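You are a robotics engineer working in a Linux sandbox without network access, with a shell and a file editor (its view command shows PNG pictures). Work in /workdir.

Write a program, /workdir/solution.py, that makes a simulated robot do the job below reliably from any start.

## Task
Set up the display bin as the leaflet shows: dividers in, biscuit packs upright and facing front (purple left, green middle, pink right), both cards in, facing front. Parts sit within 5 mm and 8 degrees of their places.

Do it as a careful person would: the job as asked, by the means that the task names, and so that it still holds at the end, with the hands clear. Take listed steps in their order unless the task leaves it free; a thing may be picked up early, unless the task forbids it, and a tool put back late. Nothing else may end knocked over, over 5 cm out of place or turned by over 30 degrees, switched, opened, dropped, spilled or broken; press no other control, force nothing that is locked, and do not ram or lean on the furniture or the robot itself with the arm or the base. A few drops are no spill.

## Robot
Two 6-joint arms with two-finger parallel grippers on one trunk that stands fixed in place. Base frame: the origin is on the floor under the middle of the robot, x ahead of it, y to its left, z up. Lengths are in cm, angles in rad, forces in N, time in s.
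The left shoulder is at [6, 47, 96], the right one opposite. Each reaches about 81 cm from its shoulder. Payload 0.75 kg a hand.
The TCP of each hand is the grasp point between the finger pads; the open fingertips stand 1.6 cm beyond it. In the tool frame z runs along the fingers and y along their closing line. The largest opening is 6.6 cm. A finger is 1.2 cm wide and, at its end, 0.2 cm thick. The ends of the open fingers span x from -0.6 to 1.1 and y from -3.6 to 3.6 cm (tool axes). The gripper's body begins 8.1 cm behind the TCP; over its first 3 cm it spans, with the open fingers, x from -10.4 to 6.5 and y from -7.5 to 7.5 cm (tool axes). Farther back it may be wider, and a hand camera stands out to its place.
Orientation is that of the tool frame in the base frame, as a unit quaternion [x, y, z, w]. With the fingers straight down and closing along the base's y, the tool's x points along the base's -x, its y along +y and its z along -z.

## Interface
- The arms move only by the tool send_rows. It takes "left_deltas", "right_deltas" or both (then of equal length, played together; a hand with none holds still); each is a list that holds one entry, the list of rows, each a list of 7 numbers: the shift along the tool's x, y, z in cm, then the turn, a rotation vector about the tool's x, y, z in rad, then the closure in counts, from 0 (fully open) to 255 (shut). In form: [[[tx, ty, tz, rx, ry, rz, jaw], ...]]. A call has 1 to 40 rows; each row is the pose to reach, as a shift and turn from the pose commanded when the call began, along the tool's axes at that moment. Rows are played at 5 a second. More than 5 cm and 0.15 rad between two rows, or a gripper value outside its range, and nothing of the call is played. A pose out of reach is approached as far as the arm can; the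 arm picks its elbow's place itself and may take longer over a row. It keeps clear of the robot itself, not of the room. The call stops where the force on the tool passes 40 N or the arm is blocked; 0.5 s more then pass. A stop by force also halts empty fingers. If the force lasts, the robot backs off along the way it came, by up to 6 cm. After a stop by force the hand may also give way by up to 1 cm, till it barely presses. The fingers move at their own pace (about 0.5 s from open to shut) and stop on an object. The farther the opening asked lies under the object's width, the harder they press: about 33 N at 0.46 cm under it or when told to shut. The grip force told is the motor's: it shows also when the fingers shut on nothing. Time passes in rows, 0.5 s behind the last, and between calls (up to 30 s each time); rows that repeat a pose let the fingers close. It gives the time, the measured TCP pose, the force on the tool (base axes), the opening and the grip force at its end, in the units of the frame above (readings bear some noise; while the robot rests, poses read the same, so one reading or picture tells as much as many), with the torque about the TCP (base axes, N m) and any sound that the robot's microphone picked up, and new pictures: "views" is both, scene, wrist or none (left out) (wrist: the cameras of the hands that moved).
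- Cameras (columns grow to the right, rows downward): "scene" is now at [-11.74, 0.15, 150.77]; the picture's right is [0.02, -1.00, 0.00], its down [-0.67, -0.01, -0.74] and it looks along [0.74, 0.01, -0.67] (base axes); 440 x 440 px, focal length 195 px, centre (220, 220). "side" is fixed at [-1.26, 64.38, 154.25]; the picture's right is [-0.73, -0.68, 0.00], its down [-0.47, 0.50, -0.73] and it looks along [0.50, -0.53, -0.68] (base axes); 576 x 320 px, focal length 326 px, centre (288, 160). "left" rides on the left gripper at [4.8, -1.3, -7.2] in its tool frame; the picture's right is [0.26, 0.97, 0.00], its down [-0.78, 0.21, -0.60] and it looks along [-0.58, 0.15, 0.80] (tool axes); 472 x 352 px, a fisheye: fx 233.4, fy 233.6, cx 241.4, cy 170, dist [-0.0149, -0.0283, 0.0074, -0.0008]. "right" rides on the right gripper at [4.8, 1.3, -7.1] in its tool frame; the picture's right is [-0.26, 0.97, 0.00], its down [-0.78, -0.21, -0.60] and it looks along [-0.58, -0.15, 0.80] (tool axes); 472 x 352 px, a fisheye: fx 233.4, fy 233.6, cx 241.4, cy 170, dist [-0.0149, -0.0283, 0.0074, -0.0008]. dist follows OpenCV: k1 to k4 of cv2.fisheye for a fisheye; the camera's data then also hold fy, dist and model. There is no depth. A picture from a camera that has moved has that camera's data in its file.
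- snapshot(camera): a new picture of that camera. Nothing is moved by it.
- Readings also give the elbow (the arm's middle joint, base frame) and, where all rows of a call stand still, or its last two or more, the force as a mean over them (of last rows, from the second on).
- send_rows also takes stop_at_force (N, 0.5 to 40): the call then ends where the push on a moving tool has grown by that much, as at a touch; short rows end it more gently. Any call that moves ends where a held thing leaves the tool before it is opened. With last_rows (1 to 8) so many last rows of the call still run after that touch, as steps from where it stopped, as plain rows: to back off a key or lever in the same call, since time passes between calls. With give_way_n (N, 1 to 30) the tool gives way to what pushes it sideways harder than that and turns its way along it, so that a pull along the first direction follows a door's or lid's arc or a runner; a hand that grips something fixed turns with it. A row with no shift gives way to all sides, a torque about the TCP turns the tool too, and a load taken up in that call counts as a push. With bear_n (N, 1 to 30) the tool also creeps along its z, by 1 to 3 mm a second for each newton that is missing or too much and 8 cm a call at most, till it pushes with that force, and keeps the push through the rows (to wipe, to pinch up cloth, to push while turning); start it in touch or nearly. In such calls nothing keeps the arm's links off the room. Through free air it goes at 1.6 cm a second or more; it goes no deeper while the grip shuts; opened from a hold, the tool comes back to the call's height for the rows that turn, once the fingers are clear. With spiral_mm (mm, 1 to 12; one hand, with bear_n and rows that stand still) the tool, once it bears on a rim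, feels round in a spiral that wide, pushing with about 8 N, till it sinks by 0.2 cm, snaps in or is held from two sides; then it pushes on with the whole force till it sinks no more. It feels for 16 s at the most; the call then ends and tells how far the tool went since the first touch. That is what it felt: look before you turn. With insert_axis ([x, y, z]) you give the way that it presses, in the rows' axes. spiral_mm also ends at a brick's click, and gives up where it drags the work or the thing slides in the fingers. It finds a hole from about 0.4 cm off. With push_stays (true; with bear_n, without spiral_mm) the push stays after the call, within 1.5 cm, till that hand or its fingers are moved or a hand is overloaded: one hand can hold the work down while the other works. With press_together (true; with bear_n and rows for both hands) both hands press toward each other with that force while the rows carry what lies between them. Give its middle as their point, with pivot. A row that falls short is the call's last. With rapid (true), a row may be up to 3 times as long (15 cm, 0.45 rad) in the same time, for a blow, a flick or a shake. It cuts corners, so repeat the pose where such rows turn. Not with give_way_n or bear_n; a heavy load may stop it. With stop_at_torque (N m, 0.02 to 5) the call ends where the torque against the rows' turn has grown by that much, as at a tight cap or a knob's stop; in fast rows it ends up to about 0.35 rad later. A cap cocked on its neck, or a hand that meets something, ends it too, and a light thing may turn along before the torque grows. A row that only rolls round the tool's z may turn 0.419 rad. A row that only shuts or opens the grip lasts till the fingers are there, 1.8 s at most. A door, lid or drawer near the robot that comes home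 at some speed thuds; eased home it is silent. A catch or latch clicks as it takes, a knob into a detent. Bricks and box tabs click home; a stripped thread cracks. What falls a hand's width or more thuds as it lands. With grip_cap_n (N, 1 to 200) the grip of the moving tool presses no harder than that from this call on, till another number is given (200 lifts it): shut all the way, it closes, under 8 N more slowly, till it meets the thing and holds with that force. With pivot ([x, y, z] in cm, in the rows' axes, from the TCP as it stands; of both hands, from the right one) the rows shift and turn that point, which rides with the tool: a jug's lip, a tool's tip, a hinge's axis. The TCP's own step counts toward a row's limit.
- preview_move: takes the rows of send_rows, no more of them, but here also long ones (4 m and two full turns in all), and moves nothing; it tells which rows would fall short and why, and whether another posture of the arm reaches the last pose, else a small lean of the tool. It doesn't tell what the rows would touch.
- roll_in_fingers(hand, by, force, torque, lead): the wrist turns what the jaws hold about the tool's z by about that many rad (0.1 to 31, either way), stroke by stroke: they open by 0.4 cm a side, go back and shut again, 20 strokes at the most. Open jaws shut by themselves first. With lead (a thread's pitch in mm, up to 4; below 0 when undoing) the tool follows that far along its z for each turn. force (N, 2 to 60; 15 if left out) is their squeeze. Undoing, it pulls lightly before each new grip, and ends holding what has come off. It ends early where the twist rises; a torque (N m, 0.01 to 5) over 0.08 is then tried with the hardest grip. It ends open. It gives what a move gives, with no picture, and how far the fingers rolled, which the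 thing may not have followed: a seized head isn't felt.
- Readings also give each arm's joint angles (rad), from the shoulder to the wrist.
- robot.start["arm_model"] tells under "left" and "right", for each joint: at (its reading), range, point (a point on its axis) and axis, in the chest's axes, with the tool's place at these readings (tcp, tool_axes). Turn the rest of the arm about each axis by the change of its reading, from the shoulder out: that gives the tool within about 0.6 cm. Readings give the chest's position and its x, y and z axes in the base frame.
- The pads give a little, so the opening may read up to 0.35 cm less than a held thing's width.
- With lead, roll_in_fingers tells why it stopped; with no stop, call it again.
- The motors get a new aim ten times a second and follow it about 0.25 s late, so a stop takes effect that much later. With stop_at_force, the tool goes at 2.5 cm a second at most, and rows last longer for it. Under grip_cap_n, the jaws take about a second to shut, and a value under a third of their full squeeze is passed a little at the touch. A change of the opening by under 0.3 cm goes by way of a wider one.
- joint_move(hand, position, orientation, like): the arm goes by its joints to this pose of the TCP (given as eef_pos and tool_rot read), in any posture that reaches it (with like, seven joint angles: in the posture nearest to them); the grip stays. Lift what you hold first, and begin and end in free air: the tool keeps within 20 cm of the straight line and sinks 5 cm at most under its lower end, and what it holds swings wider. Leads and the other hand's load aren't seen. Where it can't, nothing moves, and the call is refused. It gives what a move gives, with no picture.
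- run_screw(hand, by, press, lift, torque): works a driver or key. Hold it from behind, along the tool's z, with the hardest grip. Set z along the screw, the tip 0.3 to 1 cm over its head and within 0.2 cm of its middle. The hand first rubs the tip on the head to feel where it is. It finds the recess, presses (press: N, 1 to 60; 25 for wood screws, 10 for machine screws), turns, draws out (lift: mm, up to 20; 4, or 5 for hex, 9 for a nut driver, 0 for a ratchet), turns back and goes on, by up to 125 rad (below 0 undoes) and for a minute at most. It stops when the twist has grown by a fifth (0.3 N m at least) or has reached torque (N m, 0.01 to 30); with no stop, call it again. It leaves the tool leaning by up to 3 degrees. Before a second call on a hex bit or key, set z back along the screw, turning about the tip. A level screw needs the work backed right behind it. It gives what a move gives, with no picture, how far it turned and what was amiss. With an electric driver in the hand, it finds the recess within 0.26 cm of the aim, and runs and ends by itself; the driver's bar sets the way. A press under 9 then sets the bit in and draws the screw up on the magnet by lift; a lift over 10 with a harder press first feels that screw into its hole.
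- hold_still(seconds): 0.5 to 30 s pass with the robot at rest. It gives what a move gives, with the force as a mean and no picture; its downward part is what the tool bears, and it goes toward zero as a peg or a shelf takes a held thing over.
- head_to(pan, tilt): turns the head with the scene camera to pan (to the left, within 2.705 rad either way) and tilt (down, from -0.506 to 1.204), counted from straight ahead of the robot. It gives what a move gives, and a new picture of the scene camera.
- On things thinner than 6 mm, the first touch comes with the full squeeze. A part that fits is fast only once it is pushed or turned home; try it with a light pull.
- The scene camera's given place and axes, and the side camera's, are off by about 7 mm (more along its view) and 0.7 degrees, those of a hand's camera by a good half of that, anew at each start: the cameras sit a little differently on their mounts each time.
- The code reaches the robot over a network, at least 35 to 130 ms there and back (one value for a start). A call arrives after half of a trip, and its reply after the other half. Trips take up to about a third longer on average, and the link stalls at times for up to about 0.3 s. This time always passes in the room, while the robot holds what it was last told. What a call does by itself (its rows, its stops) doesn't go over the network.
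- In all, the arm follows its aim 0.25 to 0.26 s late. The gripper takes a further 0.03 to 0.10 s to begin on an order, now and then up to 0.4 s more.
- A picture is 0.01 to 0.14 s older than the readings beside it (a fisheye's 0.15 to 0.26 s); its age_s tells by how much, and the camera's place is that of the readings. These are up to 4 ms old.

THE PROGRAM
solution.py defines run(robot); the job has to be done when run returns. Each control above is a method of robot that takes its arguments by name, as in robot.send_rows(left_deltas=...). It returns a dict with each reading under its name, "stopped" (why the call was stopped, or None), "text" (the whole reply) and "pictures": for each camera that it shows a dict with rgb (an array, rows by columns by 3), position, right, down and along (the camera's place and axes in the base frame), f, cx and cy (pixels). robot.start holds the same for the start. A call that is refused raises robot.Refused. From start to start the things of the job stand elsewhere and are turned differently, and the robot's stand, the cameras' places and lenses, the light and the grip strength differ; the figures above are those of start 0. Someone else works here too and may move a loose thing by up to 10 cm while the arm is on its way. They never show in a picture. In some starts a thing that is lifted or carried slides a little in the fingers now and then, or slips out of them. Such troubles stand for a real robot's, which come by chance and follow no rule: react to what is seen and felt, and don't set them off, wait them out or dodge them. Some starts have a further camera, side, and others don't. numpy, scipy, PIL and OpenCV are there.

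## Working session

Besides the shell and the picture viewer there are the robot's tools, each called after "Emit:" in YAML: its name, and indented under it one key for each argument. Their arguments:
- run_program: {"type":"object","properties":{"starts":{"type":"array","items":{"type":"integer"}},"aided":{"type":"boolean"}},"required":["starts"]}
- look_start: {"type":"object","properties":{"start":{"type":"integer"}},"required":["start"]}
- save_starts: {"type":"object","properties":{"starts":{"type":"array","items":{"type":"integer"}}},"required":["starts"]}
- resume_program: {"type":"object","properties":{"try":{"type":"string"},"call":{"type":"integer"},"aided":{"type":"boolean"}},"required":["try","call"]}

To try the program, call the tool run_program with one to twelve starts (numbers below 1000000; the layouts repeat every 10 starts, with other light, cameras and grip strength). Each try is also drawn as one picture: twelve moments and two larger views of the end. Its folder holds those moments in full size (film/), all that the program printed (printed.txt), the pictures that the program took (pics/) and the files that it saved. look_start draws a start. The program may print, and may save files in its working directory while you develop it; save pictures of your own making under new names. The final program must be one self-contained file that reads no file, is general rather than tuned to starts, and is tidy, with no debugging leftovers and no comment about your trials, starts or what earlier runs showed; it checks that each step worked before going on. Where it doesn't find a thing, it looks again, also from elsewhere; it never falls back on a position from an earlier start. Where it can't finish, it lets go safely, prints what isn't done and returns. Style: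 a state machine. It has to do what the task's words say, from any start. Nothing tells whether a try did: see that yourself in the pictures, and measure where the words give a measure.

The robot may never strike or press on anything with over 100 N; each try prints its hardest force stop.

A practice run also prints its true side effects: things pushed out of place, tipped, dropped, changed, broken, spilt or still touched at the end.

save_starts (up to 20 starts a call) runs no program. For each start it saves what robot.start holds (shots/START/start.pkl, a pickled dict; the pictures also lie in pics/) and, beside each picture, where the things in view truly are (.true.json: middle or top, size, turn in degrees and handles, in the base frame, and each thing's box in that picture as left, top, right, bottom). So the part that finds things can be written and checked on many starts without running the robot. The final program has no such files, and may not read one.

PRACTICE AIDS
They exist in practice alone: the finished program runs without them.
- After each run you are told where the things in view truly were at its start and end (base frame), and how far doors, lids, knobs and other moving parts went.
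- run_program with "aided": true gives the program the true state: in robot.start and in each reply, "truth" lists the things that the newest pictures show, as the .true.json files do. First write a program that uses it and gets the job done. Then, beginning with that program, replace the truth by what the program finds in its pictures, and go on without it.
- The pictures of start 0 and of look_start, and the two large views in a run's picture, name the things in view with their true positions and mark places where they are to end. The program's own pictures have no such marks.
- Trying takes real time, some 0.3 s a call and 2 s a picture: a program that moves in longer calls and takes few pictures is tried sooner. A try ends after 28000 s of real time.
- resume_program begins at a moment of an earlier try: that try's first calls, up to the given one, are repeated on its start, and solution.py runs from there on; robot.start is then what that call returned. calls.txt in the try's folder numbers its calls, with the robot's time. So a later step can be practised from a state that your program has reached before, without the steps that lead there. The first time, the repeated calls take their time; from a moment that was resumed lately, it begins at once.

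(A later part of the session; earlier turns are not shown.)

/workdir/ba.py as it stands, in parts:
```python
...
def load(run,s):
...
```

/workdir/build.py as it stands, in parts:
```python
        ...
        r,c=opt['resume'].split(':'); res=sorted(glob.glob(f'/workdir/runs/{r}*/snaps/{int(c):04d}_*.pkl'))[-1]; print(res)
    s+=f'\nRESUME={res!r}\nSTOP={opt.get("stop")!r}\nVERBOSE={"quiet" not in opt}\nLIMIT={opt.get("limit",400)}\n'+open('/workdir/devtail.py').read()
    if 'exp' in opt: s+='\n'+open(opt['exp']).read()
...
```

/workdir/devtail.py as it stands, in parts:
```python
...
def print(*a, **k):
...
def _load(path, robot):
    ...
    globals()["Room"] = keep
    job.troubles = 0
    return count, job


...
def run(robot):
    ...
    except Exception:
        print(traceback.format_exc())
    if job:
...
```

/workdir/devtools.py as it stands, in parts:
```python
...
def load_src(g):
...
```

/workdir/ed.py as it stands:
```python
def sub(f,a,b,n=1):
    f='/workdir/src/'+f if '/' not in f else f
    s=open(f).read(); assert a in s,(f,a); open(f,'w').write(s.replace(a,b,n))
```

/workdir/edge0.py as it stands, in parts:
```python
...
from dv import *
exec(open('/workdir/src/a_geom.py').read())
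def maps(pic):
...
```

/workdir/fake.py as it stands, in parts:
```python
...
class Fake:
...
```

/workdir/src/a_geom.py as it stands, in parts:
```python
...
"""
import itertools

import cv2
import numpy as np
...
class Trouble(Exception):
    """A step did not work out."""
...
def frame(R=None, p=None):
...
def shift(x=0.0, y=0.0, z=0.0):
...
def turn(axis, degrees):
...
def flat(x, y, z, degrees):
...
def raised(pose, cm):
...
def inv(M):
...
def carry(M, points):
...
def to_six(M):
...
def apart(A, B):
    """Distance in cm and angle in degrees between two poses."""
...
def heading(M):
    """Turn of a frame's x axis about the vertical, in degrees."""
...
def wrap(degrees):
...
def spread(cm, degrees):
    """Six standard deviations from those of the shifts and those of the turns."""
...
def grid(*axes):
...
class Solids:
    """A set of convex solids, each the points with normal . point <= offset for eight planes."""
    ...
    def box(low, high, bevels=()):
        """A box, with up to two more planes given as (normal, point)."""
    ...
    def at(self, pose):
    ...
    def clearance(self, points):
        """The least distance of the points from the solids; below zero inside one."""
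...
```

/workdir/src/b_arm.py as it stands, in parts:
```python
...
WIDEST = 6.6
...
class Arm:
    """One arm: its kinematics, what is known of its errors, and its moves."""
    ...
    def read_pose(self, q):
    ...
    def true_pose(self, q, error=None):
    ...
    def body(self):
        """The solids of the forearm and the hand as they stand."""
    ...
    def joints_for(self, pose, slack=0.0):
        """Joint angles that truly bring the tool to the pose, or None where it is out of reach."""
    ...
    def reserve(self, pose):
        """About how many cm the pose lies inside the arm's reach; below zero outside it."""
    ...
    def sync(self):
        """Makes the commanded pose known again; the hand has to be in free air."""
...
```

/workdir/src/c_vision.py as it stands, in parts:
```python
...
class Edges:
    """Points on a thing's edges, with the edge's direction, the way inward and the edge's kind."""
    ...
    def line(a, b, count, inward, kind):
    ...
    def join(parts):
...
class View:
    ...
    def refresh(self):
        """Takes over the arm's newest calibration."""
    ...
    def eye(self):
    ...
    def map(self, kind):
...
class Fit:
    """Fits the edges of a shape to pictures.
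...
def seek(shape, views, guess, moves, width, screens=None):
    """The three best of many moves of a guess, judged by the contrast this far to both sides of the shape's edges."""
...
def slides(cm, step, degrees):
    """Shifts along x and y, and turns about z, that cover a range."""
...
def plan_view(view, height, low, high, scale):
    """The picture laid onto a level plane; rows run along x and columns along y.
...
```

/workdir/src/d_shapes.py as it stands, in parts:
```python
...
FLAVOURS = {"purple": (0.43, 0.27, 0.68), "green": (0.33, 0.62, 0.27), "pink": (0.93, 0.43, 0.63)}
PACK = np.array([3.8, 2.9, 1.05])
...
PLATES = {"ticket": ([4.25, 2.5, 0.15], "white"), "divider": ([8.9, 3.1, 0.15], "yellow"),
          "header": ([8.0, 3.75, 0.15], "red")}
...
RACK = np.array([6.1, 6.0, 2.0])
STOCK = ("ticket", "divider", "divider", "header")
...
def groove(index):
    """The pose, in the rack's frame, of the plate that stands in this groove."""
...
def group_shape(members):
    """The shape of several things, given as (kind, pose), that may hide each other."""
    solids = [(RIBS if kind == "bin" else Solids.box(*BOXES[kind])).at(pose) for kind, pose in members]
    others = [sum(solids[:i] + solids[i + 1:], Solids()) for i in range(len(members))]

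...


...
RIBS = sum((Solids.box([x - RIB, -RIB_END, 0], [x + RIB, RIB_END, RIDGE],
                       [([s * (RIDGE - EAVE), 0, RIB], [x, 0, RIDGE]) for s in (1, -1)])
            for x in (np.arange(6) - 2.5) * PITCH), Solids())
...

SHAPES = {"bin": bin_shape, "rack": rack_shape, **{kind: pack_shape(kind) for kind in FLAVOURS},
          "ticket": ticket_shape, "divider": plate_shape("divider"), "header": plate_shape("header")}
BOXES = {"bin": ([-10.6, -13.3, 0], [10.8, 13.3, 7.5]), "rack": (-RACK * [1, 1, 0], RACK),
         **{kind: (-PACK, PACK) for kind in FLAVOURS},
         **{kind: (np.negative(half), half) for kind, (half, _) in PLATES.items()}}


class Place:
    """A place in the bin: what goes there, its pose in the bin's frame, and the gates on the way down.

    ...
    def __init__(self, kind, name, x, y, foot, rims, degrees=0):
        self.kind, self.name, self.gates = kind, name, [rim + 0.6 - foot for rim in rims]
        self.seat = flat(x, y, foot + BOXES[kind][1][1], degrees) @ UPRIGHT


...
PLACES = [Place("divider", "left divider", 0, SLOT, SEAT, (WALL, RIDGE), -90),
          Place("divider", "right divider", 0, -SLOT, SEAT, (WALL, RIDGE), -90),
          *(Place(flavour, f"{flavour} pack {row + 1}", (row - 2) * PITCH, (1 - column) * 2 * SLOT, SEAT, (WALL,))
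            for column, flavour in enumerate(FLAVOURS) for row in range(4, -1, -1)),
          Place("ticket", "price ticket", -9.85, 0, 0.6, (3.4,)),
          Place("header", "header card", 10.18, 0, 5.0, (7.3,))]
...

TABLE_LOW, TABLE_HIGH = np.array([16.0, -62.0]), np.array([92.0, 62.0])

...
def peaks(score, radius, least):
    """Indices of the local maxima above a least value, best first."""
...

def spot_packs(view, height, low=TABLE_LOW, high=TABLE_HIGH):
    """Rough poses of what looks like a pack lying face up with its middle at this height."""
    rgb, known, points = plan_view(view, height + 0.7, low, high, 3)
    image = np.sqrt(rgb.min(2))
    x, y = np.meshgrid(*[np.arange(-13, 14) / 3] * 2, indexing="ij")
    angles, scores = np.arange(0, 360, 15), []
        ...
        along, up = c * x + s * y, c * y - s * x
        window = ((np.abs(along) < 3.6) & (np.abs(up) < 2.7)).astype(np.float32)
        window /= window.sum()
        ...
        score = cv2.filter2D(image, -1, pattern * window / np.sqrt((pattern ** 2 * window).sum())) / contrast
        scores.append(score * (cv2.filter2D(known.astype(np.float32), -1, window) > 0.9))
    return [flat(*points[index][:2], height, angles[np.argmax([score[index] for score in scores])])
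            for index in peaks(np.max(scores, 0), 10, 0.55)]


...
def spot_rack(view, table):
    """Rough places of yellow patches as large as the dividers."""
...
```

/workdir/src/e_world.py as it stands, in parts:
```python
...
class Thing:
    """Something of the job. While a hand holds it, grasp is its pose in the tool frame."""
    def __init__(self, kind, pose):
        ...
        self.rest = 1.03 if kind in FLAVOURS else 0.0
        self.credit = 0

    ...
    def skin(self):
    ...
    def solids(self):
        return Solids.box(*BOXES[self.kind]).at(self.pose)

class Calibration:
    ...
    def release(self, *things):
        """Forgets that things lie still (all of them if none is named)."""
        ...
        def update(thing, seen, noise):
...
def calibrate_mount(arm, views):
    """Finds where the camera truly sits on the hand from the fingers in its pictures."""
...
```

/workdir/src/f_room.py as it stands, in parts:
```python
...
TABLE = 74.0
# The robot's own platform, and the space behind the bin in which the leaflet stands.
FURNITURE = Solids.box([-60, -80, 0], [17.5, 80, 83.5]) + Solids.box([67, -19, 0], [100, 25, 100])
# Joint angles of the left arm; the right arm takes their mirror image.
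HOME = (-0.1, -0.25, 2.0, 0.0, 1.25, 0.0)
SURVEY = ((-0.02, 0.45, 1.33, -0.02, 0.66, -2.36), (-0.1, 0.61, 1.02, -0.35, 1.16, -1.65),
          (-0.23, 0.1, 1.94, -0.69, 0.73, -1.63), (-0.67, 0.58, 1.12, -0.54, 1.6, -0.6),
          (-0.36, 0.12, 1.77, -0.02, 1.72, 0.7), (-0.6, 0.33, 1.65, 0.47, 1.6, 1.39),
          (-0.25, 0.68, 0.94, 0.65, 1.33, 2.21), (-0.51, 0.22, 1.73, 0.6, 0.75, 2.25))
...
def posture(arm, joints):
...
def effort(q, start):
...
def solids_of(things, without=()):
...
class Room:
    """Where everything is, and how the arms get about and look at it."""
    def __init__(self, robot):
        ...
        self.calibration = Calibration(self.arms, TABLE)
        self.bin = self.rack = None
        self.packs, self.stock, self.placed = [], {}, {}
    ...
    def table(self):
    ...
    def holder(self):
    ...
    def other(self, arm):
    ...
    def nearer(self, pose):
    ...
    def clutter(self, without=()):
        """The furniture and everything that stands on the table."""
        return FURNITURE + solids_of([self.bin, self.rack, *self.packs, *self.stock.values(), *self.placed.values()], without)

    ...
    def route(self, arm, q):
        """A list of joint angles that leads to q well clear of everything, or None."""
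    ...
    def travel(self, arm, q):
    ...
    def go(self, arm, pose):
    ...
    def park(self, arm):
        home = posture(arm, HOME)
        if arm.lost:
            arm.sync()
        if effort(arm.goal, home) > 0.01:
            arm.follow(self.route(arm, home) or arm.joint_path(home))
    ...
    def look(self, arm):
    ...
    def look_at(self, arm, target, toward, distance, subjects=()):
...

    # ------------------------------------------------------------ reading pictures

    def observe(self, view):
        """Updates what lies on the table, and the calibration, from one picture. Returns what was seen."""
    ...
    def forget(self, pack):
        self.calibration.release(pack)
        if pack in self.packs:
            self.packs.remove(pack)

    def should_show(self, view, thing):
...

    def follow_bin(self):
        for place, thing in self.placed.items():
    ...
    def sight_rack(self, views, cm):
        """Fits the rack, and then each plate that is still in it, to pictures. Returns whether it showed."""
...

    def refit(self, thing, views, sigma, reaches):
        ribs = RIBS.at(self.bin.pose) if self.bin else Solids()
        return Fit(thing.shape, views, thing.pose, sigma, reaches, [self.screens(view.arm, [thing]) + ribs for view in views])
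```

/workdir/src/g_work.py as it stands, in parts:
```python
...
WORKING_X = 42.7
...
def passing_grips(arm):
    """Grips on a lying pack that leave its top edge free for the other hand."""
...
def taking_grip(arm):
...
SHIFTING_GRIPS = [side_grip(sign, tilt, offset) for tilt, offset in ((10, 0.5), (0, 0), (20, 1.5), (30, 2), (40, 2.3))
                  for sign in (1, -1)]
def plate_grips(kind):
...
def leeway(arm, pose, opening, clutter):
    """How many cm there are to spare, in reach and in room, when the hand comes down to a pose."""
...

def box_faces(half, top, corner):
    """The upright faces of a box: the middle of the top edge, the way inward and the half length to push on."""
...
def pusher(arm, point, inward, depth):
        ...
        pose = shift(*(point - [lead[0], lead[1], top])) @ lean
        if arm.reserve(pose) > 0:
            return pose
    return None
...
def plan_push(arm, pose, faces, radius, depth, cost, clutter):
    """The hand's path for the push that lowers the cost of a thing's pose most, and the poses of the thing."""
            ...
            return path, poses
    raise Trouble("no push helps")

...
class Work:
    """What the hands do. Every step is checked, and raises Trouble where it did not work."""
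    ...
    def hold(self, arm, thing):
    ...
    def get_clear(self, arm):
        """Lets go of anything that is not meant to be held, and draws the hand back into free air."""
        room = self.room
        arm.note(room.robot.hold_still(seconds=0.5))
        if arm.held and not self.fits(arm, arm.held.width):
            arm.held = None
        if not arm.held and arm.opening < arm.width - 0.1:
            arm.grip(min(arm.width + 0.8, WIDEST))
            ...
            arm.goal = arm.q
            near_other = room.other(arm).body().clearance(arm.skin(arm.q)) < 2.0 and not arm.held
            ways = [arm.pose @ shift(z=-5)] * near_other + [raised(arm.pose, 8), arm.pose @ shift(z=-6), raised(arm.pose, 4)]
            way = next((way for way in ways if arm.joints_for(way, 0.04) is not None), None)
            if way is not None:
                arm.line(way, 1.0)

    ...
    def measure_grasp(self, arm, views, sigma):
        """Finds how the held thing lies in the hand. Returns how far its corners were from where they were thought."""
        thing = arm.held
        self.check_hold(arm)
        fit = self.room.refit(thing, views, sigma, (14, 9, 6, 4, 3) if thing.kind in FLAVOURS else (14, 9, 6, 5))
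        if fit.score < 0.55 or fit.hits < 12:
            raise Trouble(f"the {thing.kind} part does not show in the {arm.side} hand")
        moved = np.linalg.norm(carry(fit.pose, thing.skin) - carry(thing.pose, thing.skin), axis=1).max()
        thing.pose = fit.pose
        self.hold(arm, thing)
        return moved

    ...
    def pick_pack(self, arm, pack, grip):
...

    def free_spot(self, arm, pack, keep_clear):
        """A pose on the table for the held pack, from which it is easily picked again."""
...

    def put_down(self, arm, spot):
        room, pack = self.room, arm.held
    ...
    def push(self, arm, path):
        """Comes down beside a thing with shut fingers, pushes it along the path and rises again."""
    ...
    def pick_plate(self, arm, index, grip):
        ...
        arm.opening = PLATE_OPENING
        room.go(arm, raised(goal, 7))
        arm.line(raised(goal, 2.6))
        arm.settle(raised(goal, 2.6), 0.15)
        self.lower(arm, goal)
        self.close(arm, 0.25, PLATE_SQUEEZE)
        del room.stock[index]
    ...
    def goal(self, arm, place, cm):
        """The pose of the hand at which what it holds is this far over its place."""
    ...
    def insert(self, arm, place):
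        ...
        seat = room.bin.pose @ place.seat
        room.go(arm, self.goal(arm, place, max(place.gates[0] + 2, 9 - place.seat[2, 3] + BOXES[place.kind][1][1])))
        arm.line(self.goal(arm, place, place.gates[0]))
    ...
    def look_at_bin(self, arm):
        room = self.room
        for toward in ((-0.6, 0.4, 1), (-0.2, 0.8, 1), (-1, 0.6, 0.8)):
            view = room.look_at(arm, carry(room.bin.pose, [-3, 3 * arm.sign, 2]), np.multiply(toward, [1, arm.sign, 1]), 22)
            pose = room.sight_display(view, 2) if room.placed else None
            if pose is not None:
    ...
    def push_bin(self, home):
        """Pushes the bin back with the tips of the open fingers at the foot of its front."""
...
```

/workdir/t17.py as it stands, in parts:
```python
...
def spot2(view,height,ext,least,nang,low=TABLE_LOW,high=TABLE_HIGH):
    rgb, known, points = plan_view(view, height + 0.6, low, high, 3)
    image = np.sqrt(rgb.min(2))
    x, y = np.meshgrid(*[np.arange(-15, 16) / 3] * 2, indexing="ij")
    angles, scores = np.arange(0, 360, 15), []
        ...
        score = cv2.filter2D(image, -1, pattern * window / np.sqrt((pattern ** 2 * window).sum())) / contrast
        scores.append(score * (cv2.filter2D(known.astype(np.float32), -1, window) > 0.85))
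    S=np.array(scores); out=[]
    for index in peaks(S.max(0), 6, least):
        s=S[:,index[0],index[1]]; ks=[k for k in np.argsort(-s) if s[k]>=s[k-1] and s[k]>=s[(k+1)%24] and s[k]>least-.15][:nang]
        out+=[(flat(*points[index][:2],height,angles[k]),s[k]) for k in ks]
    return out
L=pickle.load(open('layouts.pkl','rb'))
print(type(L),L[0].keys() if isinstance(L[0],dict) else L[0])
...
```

```bash
cd /workdir; cp -r src /tmp/src_025; cat > /tmp/e1.py <<'E'
import sys; sys.path.insert(0,'/workdir')
from ed import sub
# --- pack spotting
sub('d_shapes.py','''    """Rough poses of what looks like a pack lying face up with its middle at this height."""
    rgb, known, points = plan_view(view, height + 0.7, low, high, 3)''','''    """Rough poses of what looks like a pack lying face up with its middle at this height."""
    rgb, known, points = plan_view(view, height + 0.6, low, high, 3)''')
sub('d_shapes.py','np.arange(-13, 14) / 3','np.arange(-15, 16) / 3')
sub('d_shapes.py','(np.abs(along) < 3.6) & (np.abs(up) < 2.7)','(np.abs(along) < 4.0) & (np.abs(up) < 3.6)')
sub('d_shapes.py','''window) > 0.9))
    return [flat(*points[index][:2], height, angles[np.argmax([score[index] for score in scores])])
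            for index in peaks(np.max(scores, 0), 10, 0.55)]''','''window) > 0.85))
    spots = []
    for index in peaks(np.max(scores, 0), 6, 0.56):
        around = np.array([score[index] for score in scores])
        best = [i for i in np.argsort(-around) if around[i] >= max(around[i - 1], np.roll(around, -1)[i])]
        spots += [flat(*points[index][:2], height, angles[i]) for i in best[:2]]
    return spots''')
sub('d_shapes.py','def spot_packs(view, height, low=TABLE_LOW, high=TABLE_HIGH):','def spot_packs(view, height):')
sub('d_shapes.py','height + 0.6, low, high, 3)','height + 0.6, TABLE_LOW, TABLE_HIGH, 3)')
sub('d_shapes.py','np.array([16.0, -62.0]), np.array([92.0, 62.0])','np.array([14.0, -66.0]), np.array([92.0, 66.0])')
# --- leaflet, solids
sub('d_shapes.py','''SHAPES = {"bin": bin_shape,''','''# The leaflet's frame lies at the middle of its foot; it leans back.
LEAFLET, LEAFLET_UP = 21.0, np.array([0.5, 0, 0.866])
LEAFLET_EDGES = Edges.join([Edges.line([0, -LEAFLET, 0], [0, LEAFLET, 0], 40, LEAFLET_UP, "white"),
                            *(Edges.line([0, y, 0], [0, y, 0] + 14 * LEAFLET_UP, 14, [0, -y, 0], "white")
                              for y in (LEAFLET, -LEAFLET))])

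SHAPES = {"leaflet": lambda eye, view=None: LEAFLET_EDGES, "bin": bin_shape,''')
sub('d_shapes.py','''for kind, (half, _) in PLATES.items()}}
''','''for kind, (half, _) in PLATES.items()}}
SOLIDS = {**{kind: Solids.box(*box) for kind, box in BOXES.items()},
          "bin": Solids.box(*BOXES["bin"], [([-0.33, 0, 1], [0, 0, 7.0])]),
          "leaflet": Solids.box([-0.7, -LEAFLET - 1, 0], [25, LEAFLET + 1, 32], [(np.cross(LEAFLET_UP, [0, 1, 0]), [-0.7, 0, 0])])}
''')
sub('d_shapes.py','(RIBS if kind == "bin" else Solids.box(*BOXES[kind]))','(RIBS if kind == "bin" else SOLIDS[kind])')
sub('e_world.py','return Solids.box(*BOXES[self.kind]).at(self.pose)','return SOLIDS[self.kind].at(self.pose)')
sub('e_world.py','self.credit = 0','self.credit = self.setbacks = 0')
sub('f_room.py','''# The robot's own platform, and the space behind the bin in which the leaflet stands.
FURNITURE = Solids.box([-60, -80, 0], [17.5, 80, 83.5]) + Solids.box([67, -19, 0], [100, 25, 100])''',
'''PLATFORM = Solids.box([-60, -80, 0], [17.5, 80, 83.5])
# The middle of the far side of the table, which the hands keep out of until the leaflet has been found.
BACKDROP = Solids.box([67, -27, 0], [100, 27, 100])''')
sub('f_room.py','self.bin = self.rack = None','self.bin = self.rack = self.leaflet = self.lead = None')
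sub('f_room.py','''        """The furniture and everything that stands on the table."""
        return FURNITURE + solids_of([self.bin, self.rack, *self.packs, *self.stock.values(), *self.placed.values()], without)''',
'''        """The robot's platform and everything that stands on the table."""
        things = [self.bin, self.rack, *self.packs, *self.stock.values(), *self.placed.values()]
        return PLATFORM + (self.leaflet.solids if self.leaflet else BACKDROP) + solids_of(things, without)''')
sub('f_room.py','''        self.calibration.release(pack)
        if pack in self.packs:
            self.packs.remove(pack)''','''        self.calibration.release(pack)
        if pack in self.packs:
            self.packs.remove(pack)
            self.lead = pack.pose if pack.credit >= 0 else self.lead''')
sub('f_room.py','''    def refit(self''','''    def sight_leaflet(self, views):
        """Seeks the leaflet behind the bin."""
        start = seek(SHAPES["leaflet"], views, flat(self.bin.pose[0, 3] + 20, self.bin.pose[1, 3], self.table, 0), slides(7, 1.0, 0), 0.8)
        fit = Fit(SHAPES["leaflet"], views, start[0], spread([2, 2, 0.2], [0.3, 0.3, 4]), (10, 7, 5, 4))
        print("  leaflet %.2f/%d" % (fit.score, fit.count), fit.pose[:3, 3], heading(fit.pose))
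        if fit.score > 0.4:
            self.leaflet = Thing("leaflet", flat(*fit.pose[:2, 3], self.table, heading(fit.pose)))

    def refit(self''')
# --- looking
sub('f_room.py','''        home = posture(arm, HOME)
        if arm.lost:
            arm.sync()
        if effort(arm.goal, home) > 0.01:''','''        home = posture(arm, HOME)
        if arm.lost:
            arm.sync()
        if effort(arm.goal, home) > 0.01:''')
sub('f_room.py','''    # ------------------------------------------------------------ reading pictures
''','''    def views_of(self, arm, target, sides, distance):
        """Pictures of a target, one after the other, from those of the given sides that the arm can get to."""
        for x, y, z in sides:
            try:
                yield self.look_at(arm, target, (x, y * arm.sign, z), distance)
            except Trouble as trouble:
                print(trouble)

    def tour(self, arm):
        """Pictures that together cover the arm's half of the table."""
        arm.opening = WIDEST
        for joints in SURVEY:
            if self.route(arm, posture(arm, joints)):
                self.travel(arm, posture(arm, joints))
                yield self.look(arm)

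    # ------------------------------------------------------------ reading pictures
''')
# --- pushing and getting clear
sub('g_work.py','        if arm.reserve(pose) > 0:\n            return pose','        if min(arm.reserve(pose), arm.reserve(raised(pose, 5))) > 0:\n            return pose')
sub('g_work.py','''            arm.held = None
        if not arm.held and''','''            room.lead, arm.held = arm.held.pose, None
        if not arm.held and''')
sub('g_work.py','''            near_other = room.other(arm).body().clearance(arm.skin(arm.q)) < 2.0 and not arm.held
            ways = [arm.pose @ shift(z=-5)] * near_other + [raised(arm.pose, 8), arm.pose @ shift(z=-6), raised(arm.pose, 4)]
            way = next((way for way in ways if arm.joints_for(way, 0.04) is not None), None)
            if way is not None:
                arm.line(way, 1.0)''','''            ways = [raised(arm.pose, 8), arm.true_pose(arm.q - [0, 0.12, 0, 0, 0, 0]), arm.pose @ shift(z=-5)]
            if not arm.held and (room.other(arm).body() + solids_of([room.other(arm).held])).clearance(arm.skin(arm.q)) < 2.0:
                ways.reverse()
            arm.line(next((way for way in ways if arm.joints_for(way, 0.04) is not None), arm.pose), 1.0)''')
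sub('g_work.py','''        fit = self.room.refit(thing, views, sigma, (14, 9, 6, 4, 3) if thing.kind in FLAVOURS else (14, 9, 6, 5))
        if fit.score < 0.55 or fit.hits < 12:
            raise Trouble(f"the {thing.kind} part does not show in the {arm.side} hand")
        moved = np.linalg.norm(carry(fit.pose, thing.skin) - carry(thing.pose, thing.skin), axis=1).max()
        thing.pose = fit.pose
        self.hold(arm, thing)
        return moved''','''        reaches = (14, 9, 6, 4, 3) if thing.kind in FLAVOURS else (14, 9, 6, 5)
        fit = self.room.refit(thing, views, sigma, reaches)
        if fit.score < 0.75:
            starts = seek(thing.shape, views, thing.pose, slides(2.0, 0.4, 30), 0.25, self.room.screens(views[0].arm, [thing]))
            others = [self.room.refit(Thing(thing.kind, start), views, sigma, reaches[1:], thing) for start in starts]
            fit = max([fit, *others], key=lambda each: each.hits * (1.2 if each is fit else 1))
        print("  grasp %.2f/%d" % (fit.score, fit.count), (to_six(inv(thing.pose) @ fit.pose) * [10, 10, 10, 57, 57, 57]).round(1), arm.width)
        if fit.score < 0.55 or fit.hits < 12:
            raise Trouble(f"the {thing.kind} part does not show in the {arm.side} hand")
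        thing.pose = fit.pose
        self.hold(arm, thing)''')
sub('g_work.py','"""Finds how the held thing lies in the hand. Returns how far its corners were from where they were thought."""','"""Finds how the held thing lies in the hand."""')
sub('g_work.py','self.room.refit(Thing(thing.kind, start), views, sigma, reaches[1:], thing)','self.room.refit(thing, views, sigma, reaches[1:], start)')
sub('f_room.py','''    def refit(self, thing, views, sigma, reaches):
        ribs = RIBS.at(self.bin.pose) if self.bin else Solids()
        return Fit(thing.shape, views, thing.pose, sigma, reaches, [self.screens(view.arm, [thing]) + ribs for view in views])''',
'''    def refit(self, thing, views, sigma, reaches, start=None):
        ribs = RIBS.at(self.bin.pose) if self.bin else Solids()
        screens = [self.screens(view.arm, [thing]) + ribs for view in views]
        return Fit(thing.shape, views, thing.pose if start is None else start, sigma, reaches, screens)
''')
s=open('/workdir/src/g_work.py').read()
a=s.index('    def free_spot('); b=s.index('    def put_down(')
s=s[:a]+'''    def free_spot(self, arm, picker, keep_clear):
        """A pose on the table for the pack that an arm holds, at which the picker can take it for a hand-over."""
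        room, pack = self.room, arm.held
        clutter, options = room.clutter(), []
        own = np.arange(2, 50, 2) if picker is arm else np.arange(-22, 23, 2)
        for x, y, degrees in grid(np.arange(25, 58, 2), own * arm.sign, np.arange(-180, 180, 30)):
            spot = flat(x, y, room.table + pack.rest, degrees)
            if arm.reserve(spot @ inv(pack.grasp)) > 1.5 and picker.reserve(spot @ passing_grips(picker)[0]) > 1.5:
                rim = carry(spot, grid([-3.8, 0, 3.8], [-4, -2, 0, 2, 4], [0]))
                room_left = min(clutter.clearance(rim), keep_clear.clearance(rim) + 1.5)
                if room_left > 0.8:
                    options.append((0.03 * apart(spot, pack.pose)[0] - min(room_left, 2.5), spot))
        for _, spot in sorted(options, key=lambda option: option[0]):
            if min(leeway(arm, spot @ inv(pack.grasp), WIDEST, clutter), handiest(picker, spot, passing_grips(picker), clutter)[0]) > 0.4:
                return spot
        return None

'''+s[b:]
s=s.replace('''def box_faces(''','''def handiest(arm, pose, grips, clutter):
    """The most that any of the grips on a lying pack leaves to spare, and that grip; earlier ones are preferred."""
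    spare = [min(leeway(arm, pose @ grip, WIDEST, clutter), 1.0) - 0.02 * i for i, grip in enumerate(grips)]
    return max(spare), grips[np.argmax(spare)]


def box_faces(''')
s=s.replace('''    raise Trouble("no push helps")''','''    return None, None''')
s=s.replace('''        for toward in ((-0.6, 0.4, 1), (-0.2, 0.8, 1), (-1, 0.6, 0.8)):
            view = room.look_at(arm, carry(room.bin.pose, [-3, 3 * arm.sign, 2]), np.multiply(toward, [1, arm.sign, 1]), 22)
''','''        target = carry(room.bin.pose, [-3, 3 * arm.sign, 2])
        for view in room.views_of(arm, target, ((-0.6, 0.4, 1), (-0.2, 0.8, 1), (-1, 0.6, 0.8)), 22):
''')
s=s.replace('''        room.go(arm, raised(goal, 7))
        arm.line(raised(goal, 2.6))''','''        room.go(arm, raised(goal, 7))
        fit = Fit(group_shape([("rack", np.eye(4))] + [(each.kind, inv(room.rack.pose) @ each.pose) for each in room.stock.values()]),
                  [room.look(arm)], room.rack.pose, spread([0.5, 0.5, 0.1], [0.5, 0.5, 3]), (10, 7, 5, 4))
        print("  rack %.2f/%d" % (fit.score, fit.count), (to_six(inv(room.rack.pose) @ fit.pose) * [10, 10, 10, 57, 57, 57]).round(1))
        arm.line(raised(goal, 2.6))''')
s=s.replace('''        room.go(arm, self.goal(arm, place, max(place.gates[0] + 2, 9 - place.seat[2, 3] + BOXES[place.kind][1][1])))''',
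'''        room.go(arm, self.goal(arm, place, place.approach))''')
open('/workdir/src/g_work.py','w').write(s)
sub('d_shapes.py','''[rim + 0.6 - foot for rim in rims]
''','''[rim + 0.6 - foot for rim in rims]
        self.approach = max(self.gates[0] + 1.5, 9 - foot)
''')
E
python /tmp/e1.py
cat > src/h_job.py <<'E'
# ---------------------------------------------------------------- the job

# How many rounds, and how many troubles, one task may take before it is left undone.
MOST_ROUNDS, MOST_TROUBLES = 40, 8


def lane(pose, low, high, margin):
    """An upright box around the given corners of a thing's frame."""
    return Solids.box([low[0] - margin, low[1] - margin, -200], [high[0] + margin, high[1] + margin, 200]).at(pose)


class Job:
    """The state machine. Each state is a method that returns the name of the next state."""

    def __init__(self, robot):
        self.room = Room(robot)
        self.work = Work(self.room)
        self.state, self.undone = "choose", []
        self.rounds, self.troubles = Counter(), Counter()
        self.calibrated, self.written_off = False, 0
        self.bin_home = self.rack_home = self.pack = self.picker = None

    def step(self):
        try:
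            self.state = getattr(self, self.state)()
        except (Trouble, self.room.robot.Refused) as trouble:
            print(f"{self.task}, {self.state}: {trouble}")
            self.troubles[self.task] += 1
            self.state = "choose" if self.state == "recover" else "recover"

    @property
    def place(self):
        """The next place to be filled."""
        return next((place for place in PLACES if place not in self.room.placed and place.name not in self.undone), None)

    @property
    def task(self):
        tasks = ["finding the bin and the rack"] * (not (self.room.bin and self.room.rack))
        tasks += [place.name for place in PLACES if place not in self.room.placed]
        tasks += ["putting the bin back"] * (self.bin_home is not None) + ["putting the rack back"] * (self.rack_home is not None)
        return next((task for task in tasks if task not in self.undone), "parking")

    @property
    def bin_goal(self):
        """The pose of the bin while it is filled; the farther it is off the middle, the nearer it has to be."""
        pose = self.room.bin.pose
        return pose if self.room.placed else flat(WORKING_X - 0.35 * abs(pose[1, 3]), pose[1, 3], self.room.table, heading(pose))

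    def lanes(self):
        """Where no pack is to be left lying."""
        room = self.room
        solids = lane(self.bin_goal, [-20, -13.3], [30, 13.3], 3.5)
        if room.stock or self.rack_home is not None:
            solids = solids + lane(shift(y=room.rack.pose[1, 3]), [50, -9], [90, 9], 3)
        return solids

    def in_the_way(self, solids):
        packs = [pack for pack in self.room.packs if solids.clearance(carry(pack.pose, pack.skin)) < 0]
        return min(packs, key=lambda pack: pack.pose[0, 3], default=None)

    def reach(self, arm, place, grip):
        """By how many cm the arm reaches a place, and the way down to it, with this grip on the part."""
        return min(arm.reserve(raised(self.bin_goal @ place.seat @ grip, cm)) for cm in (0, place.approach))

    def pickers(self):
        """The arms that may pick the next pack, because the other one reaches its place."""
        reaches = [self.reach(arm, self.place, taking_grip(arm)) for arm in self.room.arms]
        return [self.room.other(arm) for arm, cm in zip(self.room.arms, reaches) if cm >= min(0.3, max(reaches))]

    def plate_choices(self, arm, index):
        """The grips on a plate in the rack that also serve at its place in the bin."""
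        kind = STOCK[index]
        place = self.place if kind == self.place.kind else [place for place in PLACES if place.kind == kind][STOCK[:index].count(kind)]
        grips = plate_grips(kind)
        reaches = [self.reach(arm, place, grip) for grip in grips]
        return [grip for grip, cm in zip(grips, reaches) if cm > min(0.7, max(reaches) - 0.3)]

    def rack_cost(self, arm):
        """Gives, for a pose of the rack, by how much its plates are out of reach."""
        choices = {index: self.plate_choices(arm, index) for index in self.room.stock}
        return lambda pose: max(1.0 - min(1.0, max(arm.reserve(pose @ groove(index) @ grip) for grip in grips))
                                for index, grips in choices.items())

    # ------------------------------------------------------------ states

    def choose(self):
        room, place, task = self.room, self.place, self.task
        self.rounds[task] += 1
        if self.rounds[task] > MOST_ROUNDS or self.troubles[task] > MOST_TROUBLES:
            return "give_up"
        if not room.bin or not room.rack:
            return "finish" if self.undone else "survey" if self.calibrated else "calibrate"
        if room.holder:
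            return "insert" if room.holder.held.width <= 2 * PACK[2] else "hand_over"
        if sum(map(room.missing, FLAVOURS)) > self.written_off:
            return "search"
        if place is None:
            return {"putting the bin back": "return_bin", "putting the rack back": "return_rack", "parking": "finish"}[task]
        if room.bin.pose[0, 3] > self.bin_goal[0, 3] + 0.8:
            self.pack, self.picker = self.in_the_way(lane(self.bin_goal, [-10.7, -13.3], [0, 13.3], 2.0)), None
            return "shift_pack" if self.pack else "pull_bin"
        return "take_pack" if place.kind in FLAVOURS else "take_plate"

    def calibrate(self):
        room = self.room
        for arm in room.arms:
            room.park(arm)
        for arm in room.arms:
            views = []
            room.travel(arm, posture(arm, SURVEY[self.troubles[self.task] % len(SURVEY)]))
            for opening in (1.2, 3.0, 4.8, WIDEST):
                arm.grip(opening)
                views.append(room.look(arm))
            if not calibrate_mount(arm, views):
                raise Trouble(f"the {arm.side} camera does not show the fingers")
        self.calibrated = True
        return "survey"

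    def survey(self):
        room, views = self.room, []
        for arm in room.arms:
            for view in room.tour(arm):
                room.observe(view)
                views.append(view)
            for x, y, side in ((-3, 3, (-0.7, 0.2, 1)), (0, 6, (0.1, 0.8, 1)), (0, 0, (-0.4, 0.4, 1))) if room.bin else ():
                for view in room.views_of(arm, carry(room.bin.pose, [x, y * arm.sign, 2]), [side], 22):
                    room.observe(view)
            room.park(arm)
        for view in views:
            view.refresh()
        if not room.bin:
            raise Trouble("the bin is not to be seen")
        room.sight_leaflet(views)
        if not room.sight_rack([view for view in views if spot_rack(view, room.table)][:3], 5):
            raise Trouble("the rack is not to be seen")
        return "choose"

    def search(self):
        """Looks for missing packs, first around the last lead and then over the whole table."""
        room = self.room

        def views():
            first = room.left if room.lead is None else room.nearer(room.lead)
            if room.lead is not None:
                yield from room.views_of(first, [*room.lead[:2, 3], room.table], ((-0.6, 0.4, 1), (-0.6, -0.3, 1)), 28)
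            for arm in (first, room.other(first)):
                yield from room.tour(arm)
                room.park(arm)

        for view in views():
            room.observe(view)
            if sum(map(room.missing, FLAVOURS)) <= self.written_off:
                break
        self.written_off = sum(map(room.missing, FLAVOURS))
        return "choose"

    def pull_bin(self):
        if self.bin_home is None:
            self.bin_home = self.room.bin.pose
        self.work.pull_bin(self.bin_goal)
        return "choose"

    def take_plate(self):
        room = self.room
        arm = room.nearer(room.rack.pose)
        self.work.look_at_rack()
        if self.rack_cost(arm)(room.rack.pose) > 0.6:
            return "pull_rack"
        index = min((index for index, plate in room.stock.items() if plate.kind == self.place.kind), default=None)
        if index is None:
            raise Trouble(f"the rack holds no {self.place.kind}")
        plate = room.stock[index]
        grip = max(self.plate_choices(arm, index), key=lambda grip: min(arm.reserve(plate.pose @ grip), 0.3))
        self.work.pick_plate(arm, index, grip)
        return "insert"

    def pull_rack(self):
        """Draws the rack nearer by the top edge of a plate in it."""
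        room = self.room
        arm, start, reach = room.nearer(room.rack.pose), room.rack.pose, self.rack_cost(room.nearer(room.rack.pose))
        if self.rack_home is None:
            self.rack_home = start
        plate = max(room.stock.values(), key=lambda plate: plate.kind == "divider")
        length, height, thickness = PLATES[plate.kind][0]
        back = (carry(inv(start) @ plate.pose, [0, height, -thickness]), np.array([-1, 0, 0]), 0.6 * length)
        fixed = room.clutter([room.rack, *room.stock.values(), *room.packs])

        def cost(pose):
            rim = carry(pose, grid([-6, -2, 2, 6], [-9, 9], [1]))
            return (reach(pose) + 0.04 * abs(wrap(heading(pose) - heading(self.rack_home)))
                    + 0.15 * abs(pose[1, 3] - self.rack_home[1, 3]) + max(0, 1.5 - fixed.clearance(rim)))

        path, poses = plan_push(arm, start, [back], 8.0, 1.8, cost, fixed)
        if not path:
            raise Trouble("no pull brings the rack nearer")
        swept = [lane(pose, [-6.1, -6], [6.1, 6], 1.5) + lane(pose, [-2, -9], [5, 9], 1) for pose in poses[2:]]
        self.pack, self.picker = self.in_the_way(sum(swept, Solids())), None
        if self.pack:
            return "shift_pack"
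        self.work.push(arm, path)
        room.move_rack(poses[-2])
        return "choose"

    def take_pack(self):
        """Picks the handiest pack of the next flavour, or has it moved to where it can be picked."""
        room, options = self.room, []
        for pack in room.packs:
            if pack.kind == self.place.kind:
                picker = max(self.pickers(), key=lambda arm: arm is room.nearer(pack.pose))
                spare, grip = handiest(picker, pack.pose, passing_grips(picker), room.clutter([pack]))
                across = spare < 0 and picker is not room.nearer(pack.pose)
                options.append(((pack.setbacks // 2 + across, -spare), pack, picker, spare, grip))
        if not options:
            self.written_off = 0
            raise Trouble(f"no {self.place.kind} pack is to be seen")
        _, self.pack, self.picker, spare, grip = min(options, key=lambda option: option[0])
        if spare < 0:
            return "shift_pack"
        self.work.pick_pack(self.picker, self.pack, grip)
        return "hand_over"

    def shift_pack(self):
        """Picks a pack in any way, to lay it down elsewhere."""
        room, pack = self.room, self.pack
        arm = room.nearer(pack.pose)
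        spare, grip = handiest(arm, pack.pose, SHIFTING_GRIPS, room.clutter([pack]))
        if spare < -0.1:
            return "push_pack"
        self.work.pick_pack(arm, pack, grip)
        return "put_down"

    def put_down(self):
        arm = self.room.holder
        spot = self.work.free_spot(arm, self.picker, Solids()) if self.picker is self.room.other(arm) else None
        for keep_clear in (self.lanes(), lane(self.bin_goal, [-10.7, -13.3], [30, 13.3], 2.0)):
            spot = self.work.free_spot(arm, arm, keep_clear) if spot is None else spot
        if spot is None:
            raise Trouble("there is no free spot on the table")
        self.work.put_down(arm, spot)
        return "choose"

    def push_pack(self):
        """Pushes a pack that no grip fits into a better pose, or clears its neighbour away."""
        room, pack = self.room, self.pack
        arm, clutter = room.nearer(pack.pose), room.clutter([pack])
        grips, middle = passing_grips(arm) + SHIFTING_GRIPS, room.bin.pose[1, 3]

        def cost(pose):
            return (-handiest(arm, pose, grips, clutter)[0] + 2 * max(0, -clutter.clearance(carry(pose, pack.skin)))
                    + 2 * max(0, abs(pose[1, 3] - middle) - 49))

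        path, poses = plan_push(arm, pack.pose, box_faces(PACK, PACK[2], 1.2), 3.4, 1.4, cost, clutter)
        if path:
            room.calibration.release(pack)
            self.work.push(arm, path)
            pack.pose, pack.credit = poses[-1], 1
            room.observe(room.look_at(arm, pack.pose[:3, 3], (-0.7, 0.1 * arm.sign, 1), 20))
            return "choose"
        near = [other for other in room.packs if other is not pack and apart(other.pose, pack.pose)[0] < 14
                and handiest(room.nearer(other.pose), other.pose, SHIFTING_GRIPS, room.clutter([other]))[0] >= -0.1]
        if not near:
            raise Trouble("a pack lies where it cannot be got at")
        self.pack, self.picker = min(near, key=lambda other: apart(other.pose, pack.pose)[0]), None
        return "shift_pack"

    def hand_over(self):
        giver = self.room.holder
        cm, degrees = apart(inv(giver.held.grasp), passing_grips(giver)[0])
        if not self.place or giver.held.kind != self.place.kind or giver not in self.pickers() or cm > 1.5 or degrees > 25:
            return "put_down"
        self.work.hand_over(giver, self.room.other(giver))
        return "insert"

    def insert(self):
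        arm = self.room.holder
        self.work.insert(arm, self.place)
        self.room.park(arm)
        return "choose"

    def return_bin(self):
        room = self.room
        self.pack, self.picker = self.in_the_way(lane(self.bin_home, [-25, -13.3], [10.8, 13.3], 1.0)), None
        if self.pack:
            return "shift_pack"
        self.work.push_bin(self.bin_home)
        self.bin_home = None
        return "choose"

    def return_rack(self):
        room, home = self.room, self.rack_home
        self.work.look_at_rack()

        def cost(pose):
            return apart(pose, home)[0] + 0.15 * apart(pose, home)[1]

        if cost(room.rack.pose) < 2.0:
            self.rack_home = None
            return "choose"
        arm = room.nearer(room.rack.pose)
        path, poses = plan_push(arm, room.rack.pose, box_faces(RACK, RACK[2], 1.2), 8.0, 1.0, cost, room.clutter([room.rack]))
        if not path:
            raise Trouble("no push brings the rack home")
        self.work.push(arm, path)
        room.move_rack(poses[-2])
        return "choose"

    def recover(self):
        if self.pack:
            self.pack.setbacks += 1
        for arm in sorted(self.room.arms, key=lambda arm: arm.held is not None):
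            self.work.get_clear(arm)
        return "choose"

    def give_up(self):
        """Leaves the present task undone."""
        self.undone.append(self.task)
        return None if self.undone[-1] == "parking" else "choose"

    def finish(self):
        for arm in self.room.arms:
            self.room.park(arm)
        return None


def run(robot):
    job = Job(robot)
    while job.state:
        job.step()
    print("Not done: " + ", ".join(job.undone) if job.undone else "The display bin is set up.")
E
python - <<'E'
import sys; sys.path.insert(0,'/workdir')
from ed import sub
sub('a_geom.py','import itertools\n','import itertools\nfrom collections import Counter\n')
sub('f_room.py','''    def follow_bin(self):''','''    def move_rack(self, pose):
        self.rack.pose = pose
        for index, plate in self.stock.items():
            plate.pose = pose @ groove(index)

    def follow_bin(self):''')
sub('h_job.py','''        room = self.room
        self.pack, self.picker = self.in_the_way(lane(self.bin_home''','''        self.pack, self.picker = self.in_the_way(lane(self.bin_home''')
sub('/workdir/devtail.py','    job.troubles = 0\n','    job.troubles, job.rounds, job.calibrated = Counter(), Counter(), True\n')
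sub('/workdir/devtail.py','print(traceback.format_exc())','print("".join(traceback.format_exc().splitlines(True)[-7:]))')
E
cat > plan.py <<'E'
"""planning-level dry run: ideal vision and physics. plan.py layout[:seed] ..."""
from devtools import *
from fake import Fake
import time, collections
g={}; load_src(g); globals().update({k:v for k,v in g.items() if k[0]!='_'})
L=pickle.load(open('/workdir/layouts.pkl','rb'))
LEAF={0:(70.6,1),2:(71.8,2),5:(72.5,-1),9:(73.1,-5.3)}
def ideal():
    Arm.command=lambda s,q,w:s.read_pose(q)
    Room.look=lambda s,a:None
    Room.observe=lambda s,v:[s.bin,*s.packs]
    Room.sight_rack=lambda s,v,cm:True
    Room.sight_display=lambda s,v,cm:s.bin.pose
    class F: score=1;count=50;hits=50
    def refit(s,t,*a,**k): f=F(); f.pose=t.pose; return f
    Room.refit=refit
    def fit(shape,views,guess,*a,**k): f=F(); f.pose=guess; return f
    g['Fit']=fit
    Work.fits=lambda s,a,w:True
    g['print']=lambda *a:None if str(a[0]).startswith(('  ','placed')) else print('   ',*a)
def setup(n,seed=None):
    l=L[n]; job=Job(Fake(n)); room=job.room; job.calibrated=True; rng=np.random.default_rng(seed)
    for a in room.arms: a.error=np.zeros_like(a.error); a.error[3:6]=rng.uniform(-1.2,1.2,3)*(seed is not None)
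    room.bin=Thing('bin',flat(*l['bin'][:2,3],74,heading(l['bin']))); room.rack=Thing('rack',flat(*l['rack'][0][:2],74,l['rack'][1]))
    room.stock={i:Thing(k,room.rack.pose@groove(i)) for i,k in enumerate(STOCK)}
    room.leaflet=Thing('leaflet',flat(*LEAF.get(n,(71.5,l['bin'][1,3]+2)),74,0))
    room.packs=[Thing(k,flat(*p[:2,3],75.03,heading(p))) for k,p in l['packs']]
    if seed is not None:
        for p in rng.choice(room.packs,3,False):
            for _ in range(100):
                a=rng.uniform(0,6.28); d=rng.uniform(4,10); P=shift(d*np.cos(a),d*np.sin(a))@p.pose@turn('z',rng.uniform(-180,180))
                if room.clutter([p]).clearance(carry(P,p.skin))>.3 and abs(P[1,3]-l['bin'][1,3])<53 and np.hypot(P[0,3]-6,abs(P[1,3])-47)<73 and P[0,3]>25: p.pose=P; break
    for a in room.arms: room.park(a)
    return job
if __name__=='__main__':
    ideal()
    for arg in sys.argv[1:]:
        n,*seed=map(int,arg.split(':')); job=setup(n,*seed); t=time.time(); C=collections.Counter(); T=collections.Counter()
        while job.state:
            s=job.state; t1=time.time(); job.step(); C[s]+=1; T[s]=max(T[s],time.time()-t1)
            if s=='put_down' and job.picker and job.pack.pose[1,3]*job.picker.sign<0: print('    across',job.pack.pose[:2,3],heading(job.pack.pose))
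        print(arg,'undone',job.undone,{k:C[k] for k in('shift_pack','push_pack','pull_rack','return_rack','recover')},'%.0fs'%(time.time()-t),'slowest',[(k,round(v,1)) for k,v in T.most_common(2)])
E
(timeout 550 python plan.py 0 1 2 3 4 > /tmp/p1.txt 2>&1 &  timeout 550 python plan.py 5 6 7 8 9 > /tmp/p2.txt 2>&1; wait); cut -c1-220 /tmp/p1.txt /tmp/p2.txt | uniq -c | head -70
```

```text
      9     green pack 1, push_pack: a pack lies where it cannot be got at
      1 0 undone ['green pack 1'] {'shift_pack': 15, 'push_pack': 11, 'pull_rack': 4, 'return_rack': 3, 'recover': 9} 50s slowest [('push_pack', 2.4), ('insert', 2.0)]
      1     right divider, take_plate: the right hand cannot reach along its way
      9     pink pack 1, take_pack: no pink pack is to be seen
      1     header card, take_plate: the right hand cannot reach along its way
      1 1 undone ['pink pack 1'] {'shift_pack': 4, 'push_pack': 2, 'pull_rack': 0, 'return_rack': 0, 'recover': 11} 32s slowest [('push_pack', 2.0), ('insert', 1.7)]
      1 2 undone [] {'shift_pack': 5, 'push_pack': 2, 'pull_rack': 6, 'return_rack': 5, 'recover': 0} 26s slowest [('push_pack', 1.9), ('put_down', 1.1)]
      1     right divider, take_plate: the right hand cannot reach along its way
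      1     header card, take_plate: the right hand cannot reach along its way
      1 3 undone [] {'shift_pack': 5, 'push_pack': 3, 'pull_rack': 1, 'return_rack': 2, 'recover': 2} 28s slowest [('push_pack', 2.2), ('insert', 2.1)]
      9     green pack 1, push_pack: a pack lies where it cannot be got at
      1 4 undone ['green pack 1'] {'shift_pack': 13, 'push_pack': 11, 'pull_rack': 2, 'return_rack': 2, 'recover': 9} 45s slowest [('push_pack', 2.3), ('insert', 1.3)]
      9     price ticket, insert: the left camera finds no place to look from
      9     header card, insert: the right hand cannot reach its goal
      1 Traceback (most recent call last):
      1   File "/workdir/plan.py", line 40, in <module>
      1     s=job.state; t1=time.time(); job.step(); C[s]+=1; T[s]=max(T[s],time.time()-t1)
      1                                  ~~~~~~~~^^
      1   File "/workdir/src/h_job.py", line 25, in step
      1     self.state = getattr(self, self.state)()
      1                  ~~~~~~~~~~~~~~~~~~~~~~~~~^^
      1   File "/workdir/src/h_job.py", line 276, in insert
      1     self.work.insert(arm, self.place)
      1     ~~~~~~~~~~~~~~~~^^^^^^^^^^^^^^^^^
      1   File "/workdir/src/g_work.py", line 308, in insert
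      1     seat = room.bin.pose @ place.seat
      1                            ^^^^^^^^^^
      1 AttributeError: 'NoneType' object has no attribute 'seat'
```

```bash
cd /workdir; cat > t18.py <<'E'
from plan import *
ideal()
job=setup(0); room=job.room
p=[p for p in room.packs if p.pose[0,3]>76][0]; room.packs=[p]; job.pack=p
arm=room.left
for k in range(4):
    clutter=room.clutter([p]); grips=passing_grips(arm)+SHIFTING_GRIPS
    print(p.pose[:2,3],heading(p.pose),'spare',handiest(arm,p.pose,grips,clutter)[0],'D',np.hypot(*(p.pose[:2,3]-arm.shoulder[:2])))
    try: print(job.push_pack())
    except Trouble as e: print(e); break
for h in range(-180,180,15):
    print(h,[round(handiest(arm,flat(x,38,75.03,h),grips,clutter)[0],1) for x in (78,76,74,72,70,68,66)])
E
python t18.py
```

```text
[77.7  38.08] -92.85188364136836 spare -12.5715475114574 D 72.2481706732475
choose
[80.08 42.99] -179.00830066451596 spare -1.6320128390468989 D 74.19087336082183
a pack lies where it cannot be got at
-180 [0.8, 0.8, 0.8, 0.8, 0.8, 0.8, 0.9]
-165 [np.float64(-1.2), 0.8, 0.8, 0.8, 0.8, 0.8, 0.9]
-150 [np.float64(-6.8), np.float64(-2.2), 0.8, 0.8, 0.8, 0.8, 0.9]
-135 [np.float64(-7.5), np.float64(-6.8), np.float64(-6.8), np.float64(-1.3), np.float64(0.8), 0.8, np.float64(0.9)]
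-120 [np.float64(-8.6), np.float64(-7.5), np.float64(-6.8), np.float64(-6.3), np.float64(-6.3), np.float64(-1.4), 0.8]
-105 [np.float64(-12.4), np.float64(-10.5), np.float64(-8.6), np.float64(-6.8), np.float64(-6.3), np.float64(-6.3), np.float64(-3.7)]
-90 [np.float64(-12.4), np.float64(-10.4), np.float64(-8.4), np.float64(-6.6), np.float64(-6.3), np.float64(-6.3), np.float64(-2.4)]
-75 [np.float64(-8.8), np.float64(-7.4), np.float64(-6.6), np.float64(-6.3), np.float64(-6.3), np.float64(-0.7), 1.0]
-60 [np.float64(-7.2), np.float64(-6.6), np.float64(-6.3), np.float64(-1.1), np.float64(0.9), 1.0, 1.0]
-45 [np.float64(-6.6), np.float64(-2.4), 0.8, 1.0, 1.0, 1.0, 1.0]
-30 [np.float64(-1.3), 0.8, 1.0, 1.0, 1.0, 1.0, 1.0]
-15 [0.8, 0.8, 1.0, 1.0, 1.0, 1.0, 1.0]
0 [0.8, 0.8, 1.0, 1.0, 1.0, 1.0, 1.0]
15 [np.float64(-1.1), 0.8, 1.0, np.float64(1.0), 1.0, 1.0, 1.0]
30 [np.float64(-6.6), np.float64(-2.2), 0.8, 1.0, 1.0, 1.0, 1.0]
45 [np.float64(-7.2), np.float64(-6.6), np.float64(-6.3), np.float64(-1.3), np.float64(0.8), 1.0, 1.0]
60 [np.float64(-8.6), np.float64(-7.4), np.float64(-6.6), np.float64(-6.3), np.float64(-6.3), np.float64(-1.4), 1.0]
75 [np.float64(-12.3), np.float64(-10.4), np.float64(-8.5), np.float64(-6.6), np.float64(-6.3), np.float64(-6.3), np.float64(-3.4)]
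90 [np.float64(-12.6), np.float64(-10.6), np.float64(-8.6), np.float64(-6.8), np.float64(-6.3), np.float64(-6.3), np.float64(-2.7)]
105 [np.float64(-8.8), np.float64(-7.5), np.float64(-6.8), np.float64(-6.3), np.float64(-6.3), np.float64(-0.7), 0.8]
120 [np.float64(-7.5), np.float64(-6.8), np.float64(-6.8), np.float64(-1.1), 0.8, 0.8, 0.9]
135 [np.float64(-6.8), np.float64(-2.4), 0.8, 0.8, 0.8, 0.8, 0.9]
150 [np.float64(-1.3), 0.8, 0.8, 0.8, 0.8, 0.8, 0.9]
165 [0.8, 0.8, 0.8, 0.8, 0.8, 0.8, 0.9]
```

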